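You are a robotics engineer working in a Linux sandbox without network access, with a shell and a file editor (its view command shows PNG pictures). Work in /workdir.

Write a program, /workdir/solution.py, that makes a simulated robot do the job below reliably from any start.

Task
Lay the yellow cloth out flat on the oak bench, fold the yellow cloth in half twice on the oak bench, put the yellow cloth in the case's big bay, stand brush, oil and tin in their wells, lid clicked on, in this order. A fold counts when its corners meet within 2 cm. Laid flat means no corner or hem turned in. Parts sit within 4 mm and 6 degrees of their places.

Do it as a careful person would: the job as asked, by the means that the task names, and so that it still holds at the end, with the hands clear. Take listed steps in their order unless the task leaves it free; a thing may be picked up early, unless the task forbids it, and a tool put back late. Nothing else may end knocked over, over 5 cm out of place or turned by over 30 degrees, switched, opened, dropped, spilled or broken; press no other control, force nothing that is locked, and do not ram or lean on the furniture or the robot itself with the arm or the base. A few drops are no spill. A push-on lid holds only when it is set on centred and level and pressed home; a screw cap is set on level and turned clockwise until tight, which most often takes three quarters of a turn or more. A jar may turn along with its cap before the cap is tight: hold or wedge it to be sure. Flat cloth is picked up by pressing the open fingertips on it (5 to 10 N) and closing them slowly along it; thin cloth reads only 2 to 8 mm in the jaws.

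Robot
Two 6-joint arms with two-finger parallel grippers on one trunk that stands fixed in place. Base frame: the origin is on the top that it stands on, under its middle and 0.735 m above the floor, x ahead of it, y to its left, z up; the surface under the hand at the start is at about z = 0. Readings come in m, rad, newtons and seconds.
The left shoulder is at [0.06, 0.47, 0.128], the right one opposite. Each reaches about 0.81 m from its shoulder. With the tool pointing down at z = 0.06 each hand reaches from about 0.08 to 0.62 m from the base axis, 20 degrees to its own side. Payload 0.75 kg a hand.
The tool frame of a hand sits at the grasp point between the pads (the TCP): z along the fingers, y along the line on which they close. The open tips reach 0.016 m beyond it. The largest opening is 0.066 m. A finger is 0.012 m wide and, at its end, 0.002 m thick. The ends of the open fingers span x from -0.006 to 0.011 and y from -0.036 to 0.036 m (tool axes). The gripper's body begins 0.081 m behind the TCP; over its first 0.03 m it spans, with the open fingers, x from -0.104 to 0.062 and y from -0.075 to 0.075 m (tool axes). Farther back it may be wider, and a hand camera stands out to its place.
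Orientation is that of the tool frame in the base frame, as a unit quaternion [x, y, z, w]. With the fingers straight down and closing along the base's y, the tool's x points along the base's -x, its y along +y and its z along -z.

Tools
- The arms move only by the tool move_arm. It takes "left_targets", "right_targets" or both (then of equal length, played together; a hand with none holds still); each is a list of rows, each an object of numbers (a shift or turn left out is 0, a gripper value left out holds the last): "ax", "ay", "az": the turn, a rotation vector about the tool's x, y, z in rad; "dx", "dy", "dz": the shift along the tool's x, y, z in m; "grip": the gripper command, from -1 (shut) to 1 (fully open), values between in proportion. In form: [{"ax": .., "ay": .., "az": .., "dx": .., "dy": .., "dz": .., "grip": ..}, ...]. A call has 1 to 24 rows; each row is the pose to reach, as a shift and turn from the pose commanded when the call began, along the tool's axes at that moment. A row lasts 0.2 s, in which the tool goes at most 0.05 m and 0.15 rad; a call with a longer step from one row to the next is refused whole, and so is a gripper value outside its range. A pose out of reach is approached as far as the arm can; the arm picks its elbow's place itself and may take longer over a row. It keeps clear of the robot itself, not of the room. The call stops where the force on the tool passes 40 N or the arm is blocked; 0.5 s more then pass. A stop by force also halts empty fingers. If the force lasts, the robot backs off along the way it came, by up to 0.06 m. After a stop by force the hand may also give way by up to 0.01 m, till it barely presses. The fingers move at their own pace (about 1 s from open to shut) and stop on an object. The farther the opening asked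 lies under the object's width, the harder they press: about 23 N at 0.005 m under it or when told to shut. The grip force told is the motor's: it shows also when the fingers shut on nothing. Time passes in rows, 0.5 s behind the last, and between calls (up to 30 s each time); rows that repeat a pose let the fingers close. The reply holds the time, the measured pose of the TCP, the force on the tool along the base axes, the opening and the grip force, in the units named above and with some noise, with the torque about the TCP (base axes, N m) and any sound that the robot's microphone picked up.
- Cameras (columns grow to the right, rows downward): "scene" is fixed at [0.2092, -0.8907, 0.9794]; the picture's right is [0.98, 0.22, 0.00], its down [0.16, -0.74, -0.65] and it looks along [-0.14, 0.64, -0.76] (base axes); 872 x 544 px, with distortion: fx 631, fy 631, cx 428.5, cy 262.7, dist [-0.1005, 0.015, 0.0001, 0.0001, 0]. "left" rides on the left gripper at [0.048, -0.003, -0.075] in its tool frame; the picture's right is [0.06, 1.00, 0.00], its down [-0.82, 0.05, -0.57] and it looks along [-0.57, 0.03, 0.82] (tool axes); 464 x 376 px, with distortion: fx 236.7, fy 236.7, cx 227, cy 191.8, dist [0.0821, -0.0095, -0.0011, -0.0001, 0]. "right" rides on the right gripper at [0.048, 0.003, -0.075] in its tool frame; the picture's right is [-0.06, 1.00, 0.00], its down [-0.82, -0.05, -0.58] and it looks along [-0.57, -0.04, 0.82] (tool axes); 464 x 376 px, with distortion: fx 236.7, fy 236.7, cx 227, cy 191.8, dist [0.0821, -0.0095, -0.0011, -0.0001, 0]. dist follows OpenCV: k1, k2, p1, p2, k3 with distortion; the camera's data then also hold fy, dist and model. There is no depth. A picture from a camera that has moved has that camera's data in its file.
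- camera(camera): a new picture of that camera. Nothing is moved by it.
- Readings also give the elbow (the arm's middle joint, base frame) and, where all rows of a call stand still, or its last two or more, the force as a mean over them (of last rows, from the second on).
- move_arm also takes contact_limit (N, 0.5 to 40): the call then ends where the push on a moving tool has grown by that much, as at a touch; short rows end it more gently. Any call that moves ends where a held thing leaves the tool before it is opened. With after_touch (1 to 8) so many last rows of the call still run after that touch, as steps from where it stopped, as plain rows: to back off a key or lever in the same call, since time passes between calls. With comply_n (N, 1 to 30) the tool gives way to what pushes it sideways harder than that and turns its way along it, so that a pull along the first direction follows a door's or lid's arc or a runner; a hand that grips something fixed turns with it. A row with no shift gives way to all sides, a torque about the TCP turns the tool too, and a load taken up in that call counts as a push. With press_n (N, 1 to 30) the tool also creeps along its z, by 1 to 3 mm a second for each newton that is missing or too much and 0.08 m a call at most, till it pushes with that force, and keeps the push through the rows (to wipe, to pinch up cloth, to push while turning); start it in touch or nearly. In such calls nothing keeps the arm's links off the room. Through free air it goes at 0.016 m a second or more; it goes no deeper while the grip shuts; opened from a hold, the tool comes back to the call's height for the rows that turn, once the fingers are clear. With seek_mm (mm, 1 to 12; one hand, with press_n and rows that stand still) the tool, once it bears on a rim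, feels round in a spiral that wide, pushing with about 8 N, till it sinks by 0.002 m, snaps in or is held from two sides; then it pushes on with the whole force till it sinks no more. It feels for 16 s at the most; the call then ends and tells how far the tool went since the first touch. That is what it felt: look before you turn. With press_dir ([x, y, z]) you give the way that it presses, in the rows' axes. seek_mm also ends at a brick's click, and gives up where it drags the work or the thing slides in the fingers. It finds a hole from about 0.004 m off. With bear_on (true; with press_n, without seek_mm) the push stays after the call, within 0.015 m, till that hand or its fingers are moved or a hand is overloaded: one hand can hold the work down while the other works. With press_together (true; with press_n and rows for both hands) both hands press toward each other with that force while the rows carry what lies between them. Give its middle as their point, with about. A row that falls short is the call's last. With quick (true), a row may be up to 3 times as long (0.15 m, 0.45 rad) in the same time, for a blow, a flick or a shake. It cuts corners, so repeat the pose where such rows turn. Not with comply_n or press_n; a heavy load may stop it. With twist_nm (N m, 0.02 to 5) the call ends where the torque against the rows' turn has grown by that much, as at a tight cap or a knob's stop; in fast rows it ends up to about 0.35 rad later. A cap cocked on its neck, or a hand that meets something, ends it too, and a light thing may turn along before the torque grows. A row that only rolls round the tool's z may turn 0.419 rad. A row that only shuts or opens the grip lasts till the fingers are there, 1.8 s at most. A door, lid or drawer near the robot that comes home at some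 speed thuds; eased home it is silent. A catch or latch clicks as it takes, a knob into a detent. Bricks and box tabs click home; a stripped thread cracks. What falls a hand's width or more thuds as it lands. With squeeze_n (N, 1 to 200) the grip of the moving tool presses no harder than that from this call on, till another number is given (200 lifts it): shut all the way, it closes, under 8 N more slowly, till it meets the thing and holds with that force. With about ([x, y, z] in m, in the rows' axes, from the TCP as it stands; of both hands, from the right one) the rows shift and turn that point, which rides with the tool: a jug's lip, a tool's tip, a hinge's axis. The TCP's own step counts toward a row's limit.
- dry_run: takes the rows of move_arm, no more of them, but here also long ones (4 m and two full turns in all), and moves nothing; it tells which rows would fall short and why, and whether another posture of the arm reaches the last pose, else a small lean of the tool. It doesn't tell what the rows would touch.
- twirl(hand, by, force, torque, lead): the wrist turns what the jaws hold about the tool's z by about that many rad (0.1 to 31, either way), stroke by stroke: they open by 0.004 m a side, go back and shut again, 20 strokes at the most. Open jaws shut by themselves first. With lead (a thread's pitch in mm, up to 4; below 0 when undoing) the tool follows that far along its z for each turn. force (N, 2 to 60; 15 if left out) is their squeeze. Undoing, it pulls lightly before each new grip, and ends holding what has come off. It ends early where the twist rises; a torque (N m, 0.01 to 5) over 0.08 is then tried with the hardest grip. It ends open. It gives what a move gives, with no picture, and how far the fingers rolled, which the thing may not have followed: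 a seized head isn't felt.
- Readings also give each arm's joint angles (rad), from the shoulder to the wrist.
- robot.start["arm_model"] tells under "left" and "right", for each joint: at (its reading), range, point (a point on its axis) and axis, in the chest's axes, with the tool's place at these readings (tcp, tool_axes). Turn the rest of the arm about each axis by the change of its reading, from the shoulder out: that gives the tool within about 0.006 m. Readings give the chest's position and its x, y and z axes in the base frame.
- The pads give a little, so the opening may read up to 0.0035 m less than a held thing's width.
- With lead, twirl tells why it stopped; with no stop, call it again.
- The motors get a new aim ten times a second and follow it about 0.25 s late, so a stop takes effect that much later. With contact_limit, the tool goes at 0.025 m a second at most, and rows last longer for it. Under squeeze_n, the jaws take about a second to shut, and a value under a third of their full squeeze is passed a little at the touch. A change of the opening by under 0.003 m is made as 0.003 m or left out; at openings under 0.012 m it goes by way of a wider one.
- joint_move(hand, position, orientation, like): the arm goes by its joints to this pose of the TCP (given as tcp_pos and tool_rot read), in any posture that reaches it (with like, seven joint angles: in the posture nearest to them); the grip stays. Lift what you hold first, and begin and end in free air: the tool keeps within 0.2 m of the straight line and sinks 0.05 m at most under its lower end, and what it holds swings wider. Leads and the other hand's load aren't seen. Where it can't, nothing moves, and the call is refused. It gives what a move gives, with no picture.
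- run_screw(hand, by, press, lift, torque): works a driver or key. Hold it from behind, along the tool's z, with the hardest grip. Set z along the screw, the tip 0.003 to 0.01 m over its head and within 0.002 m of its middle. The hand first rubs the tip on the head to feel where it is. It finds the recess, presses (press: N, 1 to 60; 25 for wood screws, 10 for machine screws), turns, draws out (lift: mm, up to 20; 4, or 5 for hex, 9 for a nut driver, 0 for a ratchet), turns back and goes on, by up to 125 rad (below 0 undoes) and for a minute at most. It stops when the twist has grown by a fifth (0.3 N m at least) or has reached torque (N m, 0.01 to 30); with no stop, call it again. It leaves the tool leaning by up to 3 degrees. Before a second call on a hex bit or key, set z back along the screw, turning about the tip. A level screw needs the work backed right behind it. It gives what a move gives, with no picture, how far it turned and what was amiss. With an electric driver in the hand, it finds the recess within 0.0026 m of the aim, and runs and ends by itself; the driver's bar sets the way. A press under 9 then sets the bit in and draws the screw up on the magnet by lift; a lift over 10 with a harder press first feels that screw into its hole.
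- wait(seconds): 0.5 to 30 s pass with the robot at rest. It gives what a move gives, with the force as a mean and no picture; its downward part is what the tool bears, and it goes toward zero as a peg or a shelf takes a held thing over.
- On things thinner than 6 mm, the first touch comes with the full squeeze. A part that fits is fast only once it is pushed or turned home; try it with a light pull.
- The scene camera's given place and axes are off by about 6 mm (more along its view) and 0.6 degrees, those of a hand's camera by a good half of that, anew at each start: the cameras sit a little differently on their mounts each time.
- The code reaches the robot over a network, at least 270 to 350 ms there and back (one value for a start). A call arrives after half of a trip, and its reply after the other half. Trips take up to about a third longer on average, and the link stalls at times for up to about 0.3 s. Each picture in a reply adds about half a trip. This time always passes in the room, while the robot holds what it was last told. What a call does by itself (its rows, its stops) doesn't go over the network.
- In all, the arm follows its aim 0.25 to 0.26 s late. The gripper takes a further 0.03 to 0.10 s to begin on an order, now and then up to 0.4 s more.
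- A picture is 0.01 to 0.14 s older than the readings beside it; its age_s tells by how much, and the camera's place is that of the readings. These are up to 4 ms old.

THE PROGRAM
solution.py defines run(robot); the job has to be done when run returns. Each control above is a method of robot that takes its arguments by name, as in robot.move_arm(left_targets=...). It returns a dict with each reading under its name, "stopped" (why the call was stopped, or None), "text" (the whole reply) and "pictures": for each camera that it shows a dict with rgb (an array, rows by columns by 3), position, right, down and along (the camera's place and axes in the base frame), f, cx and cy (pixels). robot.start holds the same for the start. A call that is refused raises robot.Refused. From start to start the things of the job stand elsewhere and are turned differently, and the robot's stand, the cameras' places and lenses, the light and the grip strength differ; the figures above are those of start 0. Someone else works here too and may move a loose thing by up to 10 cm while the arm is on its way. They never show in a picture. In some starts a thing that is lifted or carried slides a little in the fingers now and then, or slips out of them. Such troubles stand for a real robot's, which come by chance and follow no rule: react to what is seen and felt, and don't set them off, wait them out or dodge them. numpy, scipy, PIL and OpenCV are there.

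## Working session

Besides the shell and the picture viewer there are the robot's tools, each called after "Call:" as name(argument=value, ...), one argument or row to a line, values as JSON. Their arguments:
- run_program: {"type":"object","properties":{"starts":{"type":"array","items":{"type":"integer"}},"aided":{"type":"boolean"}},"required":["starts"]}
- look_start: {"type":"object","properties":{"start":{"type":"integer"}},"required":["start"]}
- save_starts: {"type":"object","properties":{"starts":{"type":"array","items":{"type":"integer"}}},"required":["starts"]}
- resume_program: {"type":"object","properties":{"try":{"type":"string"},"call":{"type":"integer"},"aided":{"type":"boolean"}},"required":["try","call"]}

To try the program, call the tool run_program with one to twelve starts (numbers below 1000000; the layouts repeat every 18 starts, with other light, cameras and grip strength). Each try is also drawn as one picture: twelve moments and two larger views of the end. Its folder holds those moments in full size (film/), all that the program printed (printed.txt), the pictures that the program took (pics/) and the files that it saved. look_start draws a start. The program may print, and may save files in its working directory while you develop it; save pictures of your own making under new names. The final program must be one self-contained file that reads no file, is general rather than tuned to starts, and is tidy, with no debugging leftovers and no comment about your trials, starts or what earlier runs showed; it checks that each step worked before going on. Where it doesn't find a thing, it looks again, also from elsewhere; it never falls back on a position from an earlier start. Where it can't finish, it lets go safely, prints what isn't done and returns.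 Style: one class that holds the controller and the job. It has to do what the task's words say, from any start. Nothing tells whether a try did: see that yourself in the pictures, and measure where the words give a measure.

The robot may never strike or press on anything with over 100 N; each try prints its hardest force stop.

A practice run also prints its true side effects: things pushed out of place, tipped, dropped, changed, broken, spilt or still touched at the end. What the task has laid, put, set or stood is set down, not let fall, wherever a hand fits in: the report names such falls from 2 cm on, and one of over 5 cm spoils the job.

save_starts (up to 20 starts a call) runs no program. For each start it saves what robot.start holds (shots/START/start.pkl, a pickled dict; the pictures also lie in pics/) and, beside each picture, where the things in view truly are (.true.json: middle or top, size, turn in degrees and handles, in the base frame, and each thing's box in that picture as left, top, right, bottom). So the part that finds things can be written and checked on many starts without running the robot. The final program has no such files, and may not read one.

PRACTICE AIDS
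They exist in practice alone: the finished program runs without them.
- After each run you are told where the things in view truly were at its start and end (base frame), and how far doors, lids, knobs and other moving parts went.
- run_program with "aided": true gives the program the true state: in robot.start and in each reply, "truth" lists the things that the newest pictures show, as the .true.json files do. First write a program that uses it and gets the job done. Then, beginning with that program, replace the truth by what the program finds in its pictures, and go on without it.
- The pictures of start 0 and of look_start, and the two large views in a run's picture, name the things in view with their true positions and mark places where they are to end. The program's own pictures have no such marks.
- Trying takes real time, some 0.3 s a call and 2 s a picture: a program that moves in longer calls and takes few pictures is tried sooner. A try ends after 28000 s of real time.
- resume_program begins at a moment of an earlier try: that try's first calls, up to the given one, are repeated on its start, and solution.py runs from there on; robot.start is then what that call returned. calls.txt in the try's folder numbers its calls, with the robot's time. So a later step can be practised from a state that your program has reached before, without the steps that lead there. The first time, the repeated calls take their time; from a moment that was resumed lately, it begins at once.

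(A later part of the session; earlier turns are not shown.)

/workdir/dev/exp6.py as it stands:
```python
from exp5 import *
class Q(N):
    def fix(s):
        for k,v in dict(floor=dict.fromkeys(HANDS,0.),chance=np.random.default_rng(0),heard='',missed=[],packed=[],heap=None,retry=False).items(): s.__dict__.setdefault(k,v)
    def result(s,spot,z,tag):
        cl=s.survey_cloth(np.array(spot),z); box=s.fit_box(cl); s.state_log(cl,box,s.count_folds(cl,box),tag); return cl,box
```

View /workdir/tmp/a.png

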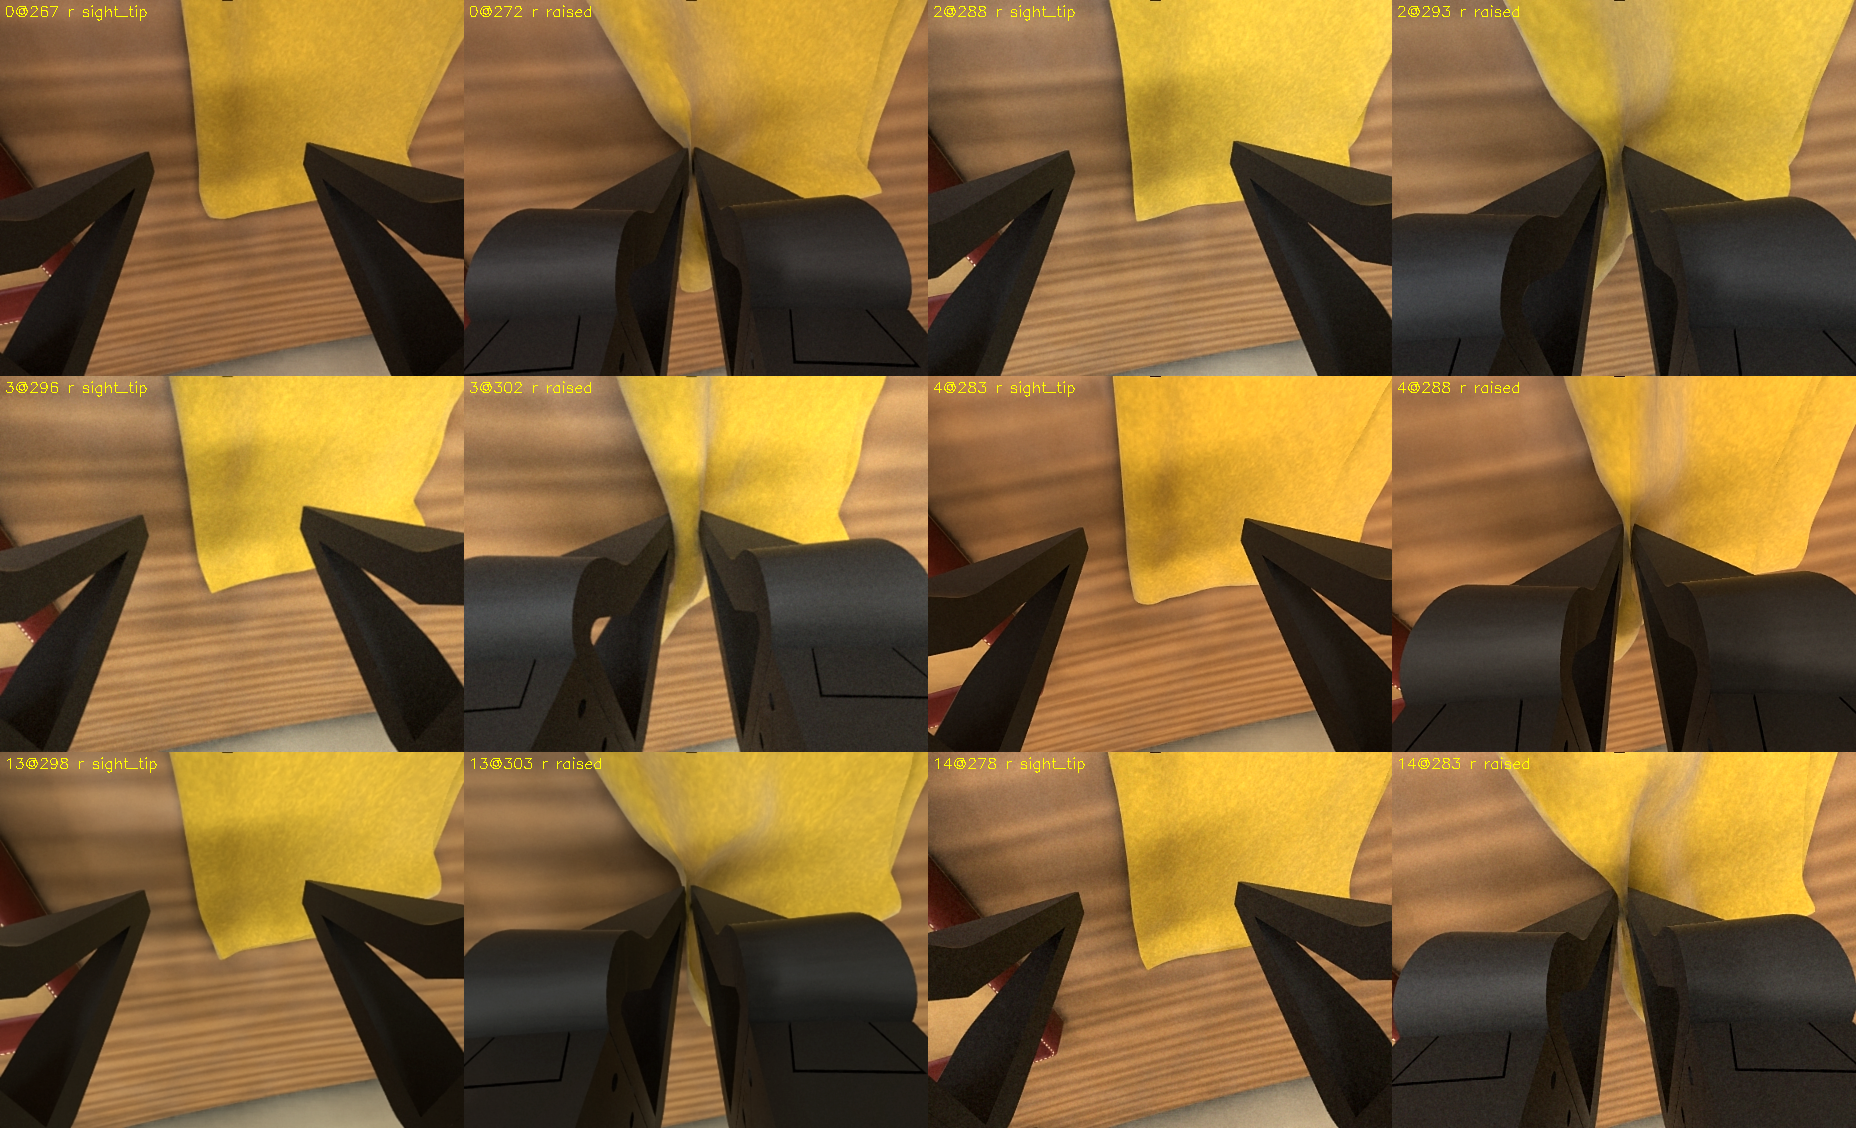

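```bash
cd /workdir/dev; wc -l parts/*; cat parts/45_fold*
```

```text
   299 parts/00_head.py
   333 parts/10_motion.py
   275 parts/20_calib.py
   125 parts/30_cloth_see.py
   373 parts/40_cloth_do.py
   241 parts/45_fold.py
   146 parts/50_things_see.py
   274 parts/60_things_do.py
    33 parts/90_work.py
  2099 total
    # ------------------------------------------------------------------ folding

    def plan_first_fold(self, box):
        """How the hands take the two far corners of the flat cloth, or None."""
        ends = [box.tips[np.argmax(box.tips @ [1, side])] for side in (1, -1)]
        inward = heading(ends[0] - ends[1]) + np.pi / 2
        plans = [(0.8 * (left + right), self.plan_bites([cloth_tip(ends[0], inward + np.pi / 4 + left),
                                                         cloth_tip(ends[1], inward - np.pi / 4 - right)], (1, -1)))
                 for left, right in product((0.0, 0.25, 0.5), repeat=2)]
        return min((plan for plan in plans if plan[1]), key=lambda plan: plan[0] + plan[1].cost, default=(0, None))[1]

    def corner_ahead(self, view, side):
        """The left (`side` 1) or right (-1) corner of the half that has been laid on the bench, or None."""
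        cloth = self.map_cloth([view], LAYER)
        if cloth is None or (cloth.outline[:, 0] > TURNING_POINT[0] + 0.1).sum() < 30:
            return None
        k = np.where(cloth.outline[:, 0] > TURNING_POINT[0] + 0.1, cloth.outline @ [1.0, side], -np.inf).argmax()
        ring = project(view, edge_ring(at(cloth.outline[k], LAYER), 0.006, 12)[0])
        seen = in_picture(view, ring).all() and sample(view.robot, ring).max() < 0.5
        self.note("corner", view.camera, side, cloth.outline[k], seen, tip_angles(cloth.outline, 14)[k].round(2))
        return cloth.outline[k] if seen and tip_angles(cloth.outline, 20)[k] < 2.6 else None

    def lay_lower_half(self, yaws):
        """Draw the hanging cloth backwards over the bench; returns its trailing corners if they lie well."""
        looking = {"left": -1.35, "right": 1.35}
        self.move_pair(*[self.pair(TURNING_POINT + [x, 0.0], FOLD_SPAN, z,
                                   {hand: yaws[hand] + share * (looking[hand] - yaws[hand]) for hand in HANDS},
                                   lean=np.array([0.2 * share, 0.0])) for x, z, share in LOWER_HALF], step=0.02)
        self.call("wait", seconds=0.5)
        views = [self.look(hand) for hand in HANDS]
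        self.gaps('half')
        sighted = [[self.corner_ahead(view, side) for view in views[::side]] for side in (1, -1)]
        for left, right in product(*sighted):
            if left is not None and right is not None and abs(norm(left - right) - 0.305) < 0.025:
                return np.array([left, right])
        return None

    def take_to_fold(self, planner, folds):
        """Take the cloth as planned, looking at it anew after a miss; returns the pinches, or None."""
        for _ in range(3):
            bites = planner(self.cloth.box)
            if bites is None or self.take(bites):
                return bites
            if not self.survey_cloth(None, folds):
                break
        return None

    def first_fold(self):
        """Hang the cloth from an edge, lay its lower half down backwards and its upper half forwards onto it.

        Says whether it then lies neatly folded.
        """
        bites = self.take_to_fold(self.plan_first_fold, 0)
        if bites is None:
            return False
        self.C("taken")
        swing = wrap(np.pi / 2 - heading(bites.left.grip - bites.right.grip))
        yaws = {"left": bites.left.yaw + swing, "right": bites.right.yaw + swing}
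        self.hang(bites, TURNING_POINT + [0.3, 0.0], FOLD_SPAN, yaws)
        for tries_left in (2, 1, 0):
            corners = self.lay_lower_half(yaws)
            if corners is not None or not tries_left or not self.holds_cloth(*HANDS):
                break
            self.move_pair(*[self.pair(TURNING_POINT + [x, 0.0], FOLD_SPAN, z, yaws) for x, z in ((0.12, 0.28), (0.25, 0.35))])
        if corners is None or not self.holds_cloth(*HANDS):
            self.move_pair(self.pair(TURNING_POINT, FOLD_SPAN, 0.012, yaws), step=0.02)
            self.let_go(*HANDS)
            return False
        angle = heading(corners[0] - corners[1])
        forward, left = along(angle - np.pi / 2), along(angle)
        start = TURNING_POINT + [0.035, 0.0]
        target = corners.mean(0) - FIRST_INSET * forward
        turned = {hand: yaw + angle - np.pi / 2 for hand, yaw in yaws.items()}
        self.move_pair(*[self.pair(start + share * (target - start), FOLD_SPAN, z, turned,
                                   np.pi / 2 + min(1, 2 * share) * (angle - np.pi / 2))
                         for share, z in ((0.35, 0.125), (0.6, 0.1), (0.82, 0.06), (0.96, 0.03))], step=0.02)
        self.move_pair(self.pair(target, FOLD_SPAN, 0.012, turned, angle), step=0.01)
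        self.gaps('down'); self.st('left'); self.st('right')
        self.let_go_flat({"left": unit(forward + left), "right": unit(forward - left)}, 2)
        self.gaps('folded')
        self.survey_cloth(corners.mean(0) - 0.08 * forward, 1)
        if self.cloth.box is None or not 0.04 < self.cloth.area < 0.06:
            return False
        off = TURNING_POINT[1] - self.cloth.middle[1]
        if not self.plan_second_fold(self.cloth.box):
            off = min(off, -0.016)
        if abs(off) > 0.013:
            way = np.sign(off) * left
            self.shove("left" if off > 0 else "right", self.cloth.middle + 0.11 * way, 1.1 * abs(off) * way)
            self.survey_cloth(self.cloth.middle + abs(off) * way, 1)
        if self.cloth.box is not None:
            self.stroke_corners(np.argsort(self.cloth.box.corners[:, 0])[2:], CROSS_STROKE)
        return self.survey_cloth(self.cloth.middle, 1)

    def plan_second_fold(self, box):
        """How the hands take the left end of the strip, at its open corners and at its fold; or None."""
        taken, goals = ([np.argmax(box.corners @ [side, end]) for side in (1, -1)] for end in (1, -1))
        forward = heading(box.corners[goals].mean(0) - box.corners[taken].mean(0))
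        if norm(box.corners[goals[0]] - box.corners[taken[0]]) < 0.28:
            return None
        plans = [(0.8 * (abs(left) + 0.3 * abs(right)),
                  self.plan_bites([cloth_tip(box.tips[taken[0]], forward - np.pi / 4 + left, 2, opening=0.05),
                                   cloth_tip(box.tips[taken[1]], forward + np.pi / 4 + right, 2)], (1, sense)))
                 for left, right, sense in product((0.0, 0.2), (0.0, 0.15, 0.3, 0.45), (1, -1))]
        bites = min((plan for plan in plans if plan[1]), key=lambda plan: plan[0] + plan[1].cost, default=(0, None))[1]
        if bites:
            bites.goal, bites.forward = box.corners[goals[0]], forward
            self.note("PLAN", [(round(b.yaw, 2), b.tilt, round(b.inward - forward, 2)) for b in (bites.left, bites.right)])
        return bites

    def shift_between(self, before, after, corner):
        """How far a corner of the cloth has moved from one view to the next."""
        spots, shifts = around(at(corner, 2 * LAYER), 0.03, 0.003), around(np.zeros(3), 0.025, 0.001)
        first, last = (ramp(sample(view.yellowness - view.redness, project(view, points)), 0.15, 0.55)
                       for view, points in ((before, spots), (after, spots + shifts[:, None])))
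        misfits = ((last - first) ** 2).mean(1)
        self.note("shift", shifts[misfits.argmin(), :2], misfits.min().round(4), first.mean().round(2))
        return shifts[misfits.argmin(), :2] * (misfits.min() < 0.03 and first.mean() > 0.1)

    def second_fold(self):
        """Carry the strip's left end over to its right end and lay it down there; says whether it then lies folded.

        The end turns over on the way, so the jaws turn to let it trail from their other side.
        """
        bites = self.take_to_fold(self.plan_second_fold, 1)
        if bites is None:
            return False
        self.C("taken")
        before = self.look("scene")
        forward, across = along(bites.forward), along(bites.forward + np.pi / 2)
        start, span = (bites.left.grip + bites.right.grip) / 2, norm(bites.left.grip - bites.right.grip) + 0.013

        def carry(middle, z, share, lean=0.0, splay=0.0):
            yaws = {hand: bite.yaw - share * (wrap(bite.inward - bites.forward) + side * np.pi / 4)
                    for hand, bite, side in zip(HANDS, (bites.left, bites.right), (-1, 1))}
            self.move_pair(self.pair(middle, span, z, yaws, heading(across), lean * forward, splay), step=0.013)

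        carry(start + 0.02 * forward, 0.035, 0.0)
        carry(start + 0.06 * forward, 0.075, 0.2)
        end = bites.goal - SECOND_INSET[0] * forward - (SECOND_INSET[1] + span / 2) * across
        for short, *stop in FOLD_ARC[:4]:
            carry(end - short * forward, *stop)
        end = end + self.shift_between(before, self.look("scene"), bites.goal)
        for short, *stop in FOLD_ARC[4:]:
            carry(end - short * forward, *stop)
        self.settle(*HANDS, within=0.0015, tries=2)
        self.gaps('down'); self.st('left'); self.st('right'); self.pic('left', 'down')
        ways = {}
        for hand, outward in (("left", unit(forward + across)), ("right", unit(forward - across))):
            tip, rotation = self.pose(hand)
            ways[hand] = [(at(tip[:2] + out * outward, z + self.floor[hand]), rotation, opening) for out, z, opening in UNROLL]
        self.move(ways, step=0.008)
        self.gaps('folded'); self.pic('left', 'opened'); self.pic('right', 'opened')
        self.survey_cloth(end - 0.04 * forward, 2)
        return self.cloth.box is not None and self.cloth.area < 0.034

    def make_ready(self):
        """Turn the second fold toward the case and stroke the open corners flat; says whether the cloth then lies neatly folded."""
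        spin = wrap(self.case[2] + np.pi / 2 - self.edge_toward(np.pi / 2)[1])
        self.shove("right", self.cloth.middle + np.clip((PACKET_SPOT - self.cloth.middle) / 2, -0.025, 0.025), np.zeros(2), spin)
        self.survey_cloth(PACKET_SPOT, 2)
        if self.cloth.box is not None:
            self.stroke_corners([np.argmax(self.cloth.box.corners @ way) for way in ([1, 1], [-1, 1], [-1, 1])], CROSS_STROKE)
        return self.survey_cloth(self.cloth.middle, 2)

    def shove(self, hand, spot, shift, spin=0.0):
        """Press the open fingertips on the folded cloth, and draw or turn it on the bench."""
        rotation = self.upright(hand, at(spot + shift, 0.05), heading(spot - SHOULDERS[hand]) - spin / 2)
        self.park(other(hand))
        self.travel(hand, at(spot, 0.05), rotation, 0.06, height=0.08)
        self.go(hand, (at(spot, 0.012), rotation), step=0.008)
        for _ in range(2):
            position, axes = self.arms[hand].command
            self.send({hand: [(position + at(share * shift, 0.0), axes @ about_z(-share * spin), 0.06)
                              for share in np.r_[0, 0, 0, np.linspace(0, 0.5, 13 if spin else 5), 0.5]]},
                      press_n=4, press_dir=self.press_way(hand))
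            self.st(hand, 'shoved')
        tip, rotation = self.pose(hand)
        self.go(hand, (at(tip, 0.07), rotation), step=0.015)
        self.gaps('slid')

    def edge_toward(self, angle):
        """The middle of the folded cloth's edge that faces this way most nearly, and the way inward from it."""
        far, near = (self.cloth.box.corners[np.argmax(self.cloth.box.corners @ along(angle + side * np.pi / 4))] for side in (1, -1))
        return (far + near) / 2, heading(far - near) + np.pi / 2

    def stow(self):
        """Draw the cloth by its second fold over the case's wall into the bay; says whether it then lies there.

        A pinch at that fold takes all layers along, as one at an open edge does not.
        """
        hand = "right"
        self.park(other(hand))
        self.find_case()
        for _ in range(4):
            middle, inward = self.edge_toward(-np.pi / 2)
            bite = self.plan_bite(hand, cloth_tip(middle, inward, layers=4.5, pointed=False, opening=0.048), -1)
            if bite is None:
                shift = PACKET_SPOT - self.cloth.middle
                self.shove(hand, self.cloth.middle + 0.04 * unit(shift), shift)
            elif self.pinch(hand, bite):
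                break
            else:
                self.let_go(hand)
            if not self.survey_cloth(None, 2):
                return False
        else:
            return False
        self.go(hand, (at(bite.grip + 0.015 * along(inward), 0.055), bite.rotation), step=0.015)
        self.gaps('raised'); self.pic(hand, 'raised')
        start, goal = bite.grip, self.from_case(BAY_MIDDLE + [0.0, -0.044, 0.0])[:2]
        swing = wrap(self.case[2] + np.pi / 2 - inward)
        tips = [(at(start + [min(1, 2 * share), share] * (goal - start), z), min(1, 2 * share))
                for share, z in ((0.1, 0.06), (0.5, 0.06), (0.75, 0.055), (0.92, 0.04), (1.0, 0.024))]
        self.go(hand, *[(tip, self.upright(hand, tip, bite.yaw + share * swing)) for tip, share in tips], step=0.012)
        self.gaps('in')
        self.let_go_flat({hand: along(inward + swing + np.pi)}, 4, (0.0, 0.02), CASE_FLOOR)
        self.gaps('bay')
        return self.lies_in_bay()

    def lies_in_bay(self):
        """Look whether the cloth lies folded between the bay's walls."""
        cloth = self.map_cloth([self.find_case()], 0.012)
        if cloth is None:
            return False
        local = (cloth.outline - self.case[:2]) @ about_z(self.case[2])[:2, :2]
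        box = self.fit_box(cloth)
        self.state_log(cloth, box, self.count_folds(cloth, box), 'bay')
        self.note("bay margin", (BAY_HALF - np.abs(local - BAY_MIDDLE[:2]).max(0)))
        return (np.abs(local - BAY_MIDDLE[:2]) < BAY_HALF).all() and self.count_folds(cloth, box) == 2

    def pack_cloth(self):
        """Lay the cloth flat, fold it twice and put it in the bay, starting over where a step has gone wrong."""
        for attempt in range(ATTEMPTS):
            self.survey_cloth()
            if attempt and self.cloth.area < 0.06:
                self.fetch(self.cloth)
                self.survey_cloth(CLOTH_SPOT)
            if self.lay_flat() and self.first_fold() and self.second_fold() and self.make_ready() and self.stow():
                return
        raise Unfinished("the cloth could not be laid flat, folded and put in the bay")
```

```bash
cd /workdir/dev; cat parts/00_head* parts/90_work*; cat exp8.py
```

```text
"""Lay out and fold the cloth, then pack cloth, brush, oil and tin into the care case.

The joint readings are off by some degrees, so the program first calibrates both arms and all
cameras on the case. From then on every pose is the true pose of the middle between the fingertips.
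"""
from itertools import combinations, product
from types import SimpleNamespace

import cv2
import numpy as np
from scipy.ndimage import gaussian_filter1d, map_coordinates, minimum_filter1d
from scipy.optimize import least_squares
from scipy.spatial.transform import Rotation

HANDS = ("left", "right")
UP = np.array([0.0, 0.0, 1.0])

# The robot.
TIP = np.array([0.003, 0.0, 0.016])  # middle between the fingertips, tool frame
OPEN = 0.066
FINGERS_DOWN = np.diag([-1.0, 1.0, -1.0])
VIEW_ANGLE = 0.38  # between the fingers' direction and the camera's best line of sight
ELBOW_LIMIT = 0.555  # the bench stands in a corner: an elbow's y stays under this
# Balls (x, y, z, radius; from the fingertips, tool axes) that enclose a gripper.
GRIPPER = np.array([[0, 0, -0.014, 0.018], [0.047, 0, -0.098, 0.018], [-0.085, 0, -0.125, 0.034], [-0.04, 0, -0.135, 0.025],
                    [0, 0, -0.16, 0.04], [0, 0, -0.215, 0.045]]
                   + [[0, side * y, z, radius] for side in (1, -1) for y, z, radius in
                      ((0.022, -0.04, 0.026), (0.03, -0.075, 0.027), (0.052, -0.108, 0.028), (0.018, -0.112, 0.033))])
MAST_RADIUS = 0.05  # the trunk's mast stands on the origin
SHOULDERS = {"left": np.array([0.06, 0.47]), "right": np.array([0.06, -0.47])}
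# Spread of an arm's errors: joint offsets, base shift, turn and shift of the camera on its mount.
ARM_SPREAD = np.r_[np.radians([2, 1, 1, 3, 2, 2]), [0.005] * 3, [0.007] * 3, [0.004] * 3]
SCENE_SPREAD = np.r_[[0.012] * 3, [0.008] * 3]

# The bench.
BACK_WALL = 0.61
BENCH_MIDDLE, BENCH_HALF = np.array([0.19, 0.03]), np.array([0.35, 0.57])  # of the part where things may stand
# Where (x, y, yaw) the left hand looks for the things from; the right one's places are mirrored.
LOOKOUTS = ((0.25, 0.25, -1.6), (0.25, 0.2, 1.6), (0.3, 0.35, 0.8), (0.25, 0.1, 0.8), (0.35, 0.4, -2.8), (0.15, 0.25, -2.8),
            (0.25, 0.2, -2.0), (0.3, 0.35, 0.4), (0.35, 0.15, -0.8))
STORE_SPOTS = [np.array(spot) for spot in product(np.arange(0.28, 0.49, 0.025), (0.4, 0.45, 0.5))]
RELAY_SPOTS = ((0.22, -0.02), (0.3, 0.0), (0.2, 0.06), (0.3, 0.05))  # which both hands reach

# The case in its own frame: x points from the wells to the big bay.
CASE_HALF = (0.158, 0.114)
CASE_WALL, CASE_RIM, CASE_FLOOR, CASE_BLOCK = 0.004, 0.031, 0.004, 0.020
BAY_MIDDLE, BAY_HALF = np.array([0.047, 0.0, CASE_FLOOR]), np.array([0.107, 0.11])
WELLS = {"brush": (-0.1115, -0.068, 0.022), "oil": (-0.1115, -0.005, 0.016), "tin": (-0.1115, 0.065, 0.027)}

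# The things: radius, height, and the height and width at which the fingertips take them. They are known by their level rims:
# height, radius, the arc that shows (rad, to both sides of the camera) and the tone inside. `base` shows when they are held.
THINGS = {"tin": SimpleNamespace(radius=0.026, height=0.025, hold=0.017, width=0.052,
                                 rims=((0.025, 0.0244, 0.1, 1.45, "wax"), (0.025, 0.0244, 1.7, 3.05, "wax")),
                                 base=((0.0, 0.026, 0.05, 0.9, "bright"),)),
          "lid": SimpleNamespace(radius=0.0285, height=0.012, hold=0.004, width=0.057,
                                 rims=((0.012, 0.0281, 0.1, 1.45, "blue"), (0.012, 0.0281, 1.7, 3.05, "blue")),
                                 base=((0.012, 0.0281, 0.05, 1.0, "blue"),)),
          "oil": SimpleNamespace(radius=0.015, height=0.080, hold=0.035, width=0.030,
                                 rims=((0.08, 0.009, 1.3, 3.05, "grey"), (0.05, 0.0147, 1.2, 1.9, "amber")),
                                 base=((0.0, 0.015, 0.05, 0.9, "yellow"),)),
          "brush": SimpleNamespace(radius=0.021, height=0.064, hold=0.04, width=0.027,
                                   rims=((0.0157, 0.021, 0.05, 0.6, "wood"), (0.0157, 0.021, 0.6, 1.1, "wood"),
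                                         (0.0, 0.0208, 0.05, 1.0, "bristle")),
                                   base=((0.0157, 0.021, 0.05, 0.9, "bright"),))}
LID_SEAT = 0.016  # of the lid's lower rim over the tin's foot, once it has clicked

# The cloth.
LAYER, PRESSED_LAYER = 0.002, 0.00115  # its thickness
ATTEMPTS, ROUNDS = 4, 14  # at the whole cloth job, and at spreading in each of them
CLOTH_SPOT = np.array([0.29, 0.04])  # the middle of the bench, where both hands reach
PACKET_SPOT = np.array([0.285, -0.005])  # where it lies folded in front of the bay
MAP_RANGE = ((-0.1, 0.63), (-0.42, 0.48))  # of the bench, mapped at 1 mm
# Hand positions (x, z) that lay hanging cloth down toward the robot and away from it; the hem is dragged straight first.
LAY_NEAR = ((0.55, 0.335), (0.52, 0.3), (0.39, 0.25), (0.31, 0.19), (0.225, 0.09), (0.18, 0.03), (0.165, 0.012))
LAY_FAR = ((0.11, 0.335), (0.125, 0.3), (0.25, 0.252), (0.32, 0.19), (0.405, 0.09), (0.45, 0.025), (0.475, 0.011))
CORNER_SPOTS = (-0.008, 0.006, 0.02)  # where a released corner is pressed flat, outward of the pinch
# Where one hand pins the cloth, and the way of the fingertip that strokes a corner flat: along one hem, and in from it.
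HEM_STROKE = ((-0.23, 0.03), (-0.062, 0.022), (-0.03, 0.02), (-0.008, 0.007), (0.012, -0.003))
CROSS_STROKE = ((-0.125, 0.125), (-0.055, 0.055), (-0.03, 0.03), (-0.008, 0.008), (0.005, -0.005))
PINS = ((0.2, 0.0), (0.45, 0.0), (0.45, 1.3), (0.45, -1.3), (0.7, 1.3), (0.7, -1.3))  # leans and yaws of the pinning hand
# The first fold: where the hands turn back, how far apart they are, and how far behind the corners beneath they end.
TURNING_POINT, FOLD_SPAN, FIRST_INSET = np.array([0.145, 0.045]), 0.278, 0.023
# Hand positions (x from the turning point, z, share of the turn to look) that lay the lower half down.
LOWER_HALF = ((0.37, 0.34, 0.0), (0.32, 0.3, 0.0), (0.25, 0.27, 0.0), (0.18, 0.25, 0.3), (0.09, 0.205, 0.7),
              (0.0, 0.15, 1.0), (0.035, 0.14, 1.0))
# The second fold: how far the carried corners are from their goal, how high, the share of the jaws' turn, their lean and splay.
SECOND_INSET = (0.038, 0.022)
FOLD_ARC = ((0.139, 0.12, 0.5, 0.2, 0.55), (0.139, 0.12, 0.6, -0.45, 0.55), (0.094, 0.11, 0.9, -0.35, 0.4),
            (0.062, 0.09, 1.0, -0.15, 0.15), (0.034, 0.062, 1.0, 0.0, 0.0), (0.006, 0.036, 1.0, 0.0, 0.0),
            (0.0, 0.017, 1.0, 0.0, 0.0))
# How the jaws let go of turned-over corners: outward of the pinch, height and opening.
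UNROLL = ((0.002, 0.02, 0.012), (0.006, 0.026, 0.03), (0.008, 0.032, 0.05), (0.008, 0.032, 0.05), (0.0, 0.05, 0.05), (0.0, 0.08, 0.044))


class Unfinished(Exception):
    """A step could not be done."""


def turn(vector):
    """Rotation matrix of a rotation vector."""
    return cv2.Rodrigues(np.asarray(vector, float))[0]


def turn_of(matrix):
    """Rotation vector of a rotation matrix."""
    return Rotation.from_matrix(matrix).as_rotvec()


def about_y(angle):
    c, s = np.cos(angle), np.sin(angle)
    return np.array([[c, 0, s], [0, 1, 0], [-s, 0, c]])


def about_z(angle):
    c, s = np.cos(angle), np.sin(angle)
    return np.array([[c, -s, 0], [s, c, 0], [0, 0, 1]])


def unit(vector):
    vector = np.asarray(vector, float)
    return vector / (np.linalg.norm(vector, axis=-1, keepdims=True) + 1e-12)


def norm(vector):
    return np.linalg.norm(vector, axis=-1)


def heading(vector):
    return float(np.arctan2(vector[1], vector[0]))


def along(angle):
    return np.array([np.cos(angle), np.sin(angle)])


def wrap(angle):
    return (angle + np.pi) % (2 * np.pi) - np.pi


def at(xy, z):
    return np.array([xy[0], xy[1], z], float)


def hand_down(yaw, lean=(0.0, 0.0)):
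    """Fingers down and closing across `yaw`, which the camera faces; `lean` tips them that way (rad)."""
    return turn([lean[1], -lean[0], 0.0]) @ about_z(yaw) @ FINGERS_DOWN


def hand_viewing(tip, target, yaw):
    """A hand at `tip` whose camera has `target` in the clear part of its picture, short of the fingers."""
    way = np.asarray(target) - tip
    aside = VIEW_ANGLE - np.arctan2(0.048, norm(way) + 0.091)
    return hand_down(yaw, unit(way[:2]) * np.arctan2(norm(way[:2]), -way[2])) @ about_y(aside)


def project(view, points):
    """Pixels at which a view shows points of the base frame."""
    local = (np.asarray(points, float) - view.pos) @ view.rot
    depth = np.maximum(local[..., 2], 1e-3)
    x, y = local[..., 0] / depth, local[..., 1] / depth
    r2 = np.minimum(x * x + y * y, 3.0)
    k1, k2, p1, p2, k3 = view.dist
    radial = 1 + r2 * (k1 + r2 * (k2 + r2 * k3))
    u = x * radial + 2 * p1 * x * y + p2 * (r2 + 2 * x * x)
    v = y * radial + 2 * p2 * x * y + p1 * (r2 + 2 * y * y)
    return np.stack([view.lens[0, 0] * u + view.lens[0, 2], view.lens[1, 1] * v + view.lens[1, 2]], -1)


def on_plane(view, pixels, z):
    """Points at height z that a view shows at these pixels."""
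    flat = cv2.undistortPoints(np.asarray(pixels, float).reshape(-1, 1, 2), view.lens, view.dist).reshape(-1, 2)
    rays = np.c_[flat, np.ones(len(flat))] @ view.rot.T
    return view.pos + rays * ((z - view.pos[2]) / np.minimum(rays[:, 2], -1e-3))[:, None]


def sample(image, pixels, outside=0.0):
    return map_coordinates(image, [pixels[..., 1], pixels[..., 0]], order=1, cval=outside, output=np.float32)


def in_picture(view, pixels, margin=3):
    height, width = view.rgb.shape[:2]
    return ((pixels > margin) & (pixels < [width - 1 - margin, height - 1 - margin])).all(-1)


def grid(x_range, y_range, step, z):
    """Points of a level plane as an array [ix, iy, 3]."""
    x, y = np.meshgrid(np.arange(*x_range, step), np.arange(*y_range, step), indexing="ij")
    return np.stack([x, y, np.full_like(x, z)], -1)


def around(point, reach, step):
    """Level points in a square round a point."""
    span = (-reach, reach + step / 2)
    return point + grid(span, span, step, 0.0).reshape(-1, 3)


def ramp(values, zero, one):
    return np.clip((values - zero) / (one - zero), 0, 1)


def disc(radius):
    return cv2.getStructuringElement(cv2.MORPH_ELLIPSE, (2 * radius + 1, 2 * radius + 1))


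def edge_line(start, end, outward, count):
    """Points along a straight edge, its direction there, and the way to its outer side."""
    points = np.linspace(start, end, count)
    return np.stack([points, np.tile(unit(np.subtract(end, start)), (count, 1)), np.tile(outward, (count, 1))])


def edge_ring(middle, radius, count):
    """The same for a level circle."""
    angles = np.linspace(0, 2 * np.pi, count, endpoint=False)
    outward = np.c_[np.cos(angles), np.sin(angles), np.zeros(count)]
    return np.stack([middle + radius * outward, np.cross(UP, outward), outward])


def find_edges(view, edges, image, reach, least, gate=None):
    """Where `image` rises most toward the outer side of each model edge point, within `reach` pixels.

    Returns which points were found, their pixels and the edge normals in the picture.
    """
    points, tangents, outward = edges
    pixels = project(view, points)
    ways = unit(project(view, points + 1e-3 * tangents) - pixels)
    normals = np.c_[-ways[:, 1], ways[:, 0]]
    normals *= np.sign(((project(view, points + 1e-3 * outward) - pixels) * normals).sum(1))[:, None]
    steps = np.arange(-reach, reach + 0.1, 0.5)
    across = normals[:, None]
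    spots = pixels[:, None] + across * steps[:, None]
    rise = (sample(image, spots + across) - sample(image, spots - across)) * in_picture(view, spots)
    if gate is not None:
        rise *= gate(spots, across)
    rows, best = np.arange(len(points)), rise.argmax(1)
    inner = np.clip(best, 1, len(steps) - 2)
    before, peak, after = (rise[rows, inner + k] for k in (-1, 0, 1))
    shift = steps[inner] + 0.5 * np.clip(0.5 * (before - after) / np.minimum(before - 2 * peak + after, -1e-6), -1, 1)
    found = (best == inner) & (peak > least) & (before > 0) & (after > 0) & ((points - view.pos) @ view.rot[:, 2] > 0.02)
    return found, pixels + normals * shift[:, None], normals


def balls(tip, rotation):
    return tip + GRIPPER[:, :3] @ rotation.T


def hands_gap(one, another):
    """Clear distance between two grippers at these poses."""
    return (norm(balls(*one)[:, None] - balls(*another)) - GRIPPER[:, 3] - GRIPPER[:, 3:]).min()


def room_gap(tip, rotation):
    """Clear distance of a gripper from the mast, the shoulders and the wall behind the bench."""
    middles = balls(tip, rotation)
    body = tip + rotation @ [-0.021, 0.0, -0.11]
    local = (np.array([at(shoulder, min(body[2], 0.19)) for shoulder in SHOULDERS.values()]) - body) @ rotation
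    return min((np.minimum(norm(middles[:, :2]) - MAST_RADIUS, BACK_WALL - middles[:, 0]) - GRIPPER[:, 3]).min(),
               norm(np.maximum(np.abs(local) - [0.083, 0.075, 0.015], 0.0)).min() - 0.062)


def finger_points(tip, rotation, opening):
    """Points on the outer sides of the fingers."""
    outline = np.array([[x, side * (opening / 2 + y), z] for side in (1, -1) for x in (-0.006, 0.006)
                        for y, z in ((0.002, 0.0), (0.014, -0.011), (0.026, -0.021), (0.036, -0.03), (0.045, -0.038))])
    return tip + outline @ rotation.T


def other(hand):
    return HANDS[hand == "left"]


def map_points(cells):
    """Base-frame x, y of (row, column) cells of the bench's map."""
    return np.asarray(cells) * 0.001 + [MAP_RANGE[0][0], MAP_RANGE[1][0]]


def resample(outline, step=0.001):
    """A closed outline with evenly spaced points."""
    closed = np.vstack([outline, outline[:1]])
    run = np.r_[0, np.cumsum(norm(np.diff(closed, axis=0)))]
    even = np.arange(0, run[-1], step)
    return np.c_[np.interp(even, run, closed[:, 0]), np.interp(even, run, closed[:, 1])]


def tip_angles(outline, reach):
    """Inner angle at each point of an anticlockwise outline, between the points `reach` steps before and after."""
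    ahead, behind = np.roll(outline, -reach, 0) - outline, np.roll(outline, reach, 0) - outline
    return np.arctan2(cross(ahead, behind), (ahead * behind).sum(1)) % (2 * np.pi)


def cloth_tip(point, inward, layers=1, pointed=True, score=0.0, opening=0.042):
    """A place on the cloth's outline to pinch at, with the outer finger coming down `outside` beyond it."""
    return SimpleNamespace(point=point, inward=inward, layers=layers, pointed=pointed, score=score,
                           opening=opening, outside=0.01)


def cross(a, b):
    return a[..., 0] * b[..., 1] - a[..., 1] * b[..., 0]



    # ------------------------------------------------------------------ the job

    def clear_hands(self):
        """Set down whatever the hands still hold, and take them out of the way."""
        for hand in HANDS:
            tip, rotation = self.pose(hand)
            if self.reading[f"{hand}_grip_force"] > 5 and self.opening(hand) > 0.0005:
                self.go(hand, (at(tip, min(tip[2], 0.07)), rotation), step=0.01, contact_limit=15)
                self.descend(hand, 0.07)
                self.let_go(hand)
        self.park(*HANDS)

    def work(self):
        to_do = ["cloth", "brush", "oil", "tin", "lid"]
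        try:
            self.cal()
            self.find(*THINGS)
            self.clear_bench()
            self.ck('cleared')
            self.pack_cloth()
            to_do.remove("cloth")
            self.ck('cloth')
            for name in to_do[:]:
                self.pack(name)
                to_do.remove(name)
        except (Unfinished, self.robot.Refused) as trouble:
            print(f"Stopped: {trouble}. Not packed: {', '.join(to_do)}.")
        self.clear_hands()


def run(robot):
    Job(robot).work()
from exp6 import *
class L(Q,P):
    tt=P.tt; until=640
    def survey_cloth(s,spot=None,folds=0):
        if s.reading['clock']>s.until+(60 if folds==2 else 0 if folds else -200): raise Unfinished('time')
        ok=M.survey_cloth(s,spot,folds)
        if folds and not ok and s.cloth.box is not None and s.thing('cloth')['lies_open']<(0,.56,.36)[folds]: s.say('FORCED'); return True
        return ok
    def lies_in_bay(s):
        s.say('IN BAY',Job.lies_in_bay(s)); s.pic('scene'); return True
    def lab(s):
        try: s.pack_cloth()
        except Unfinished as e: s.say('UNFINISHED',e)
```

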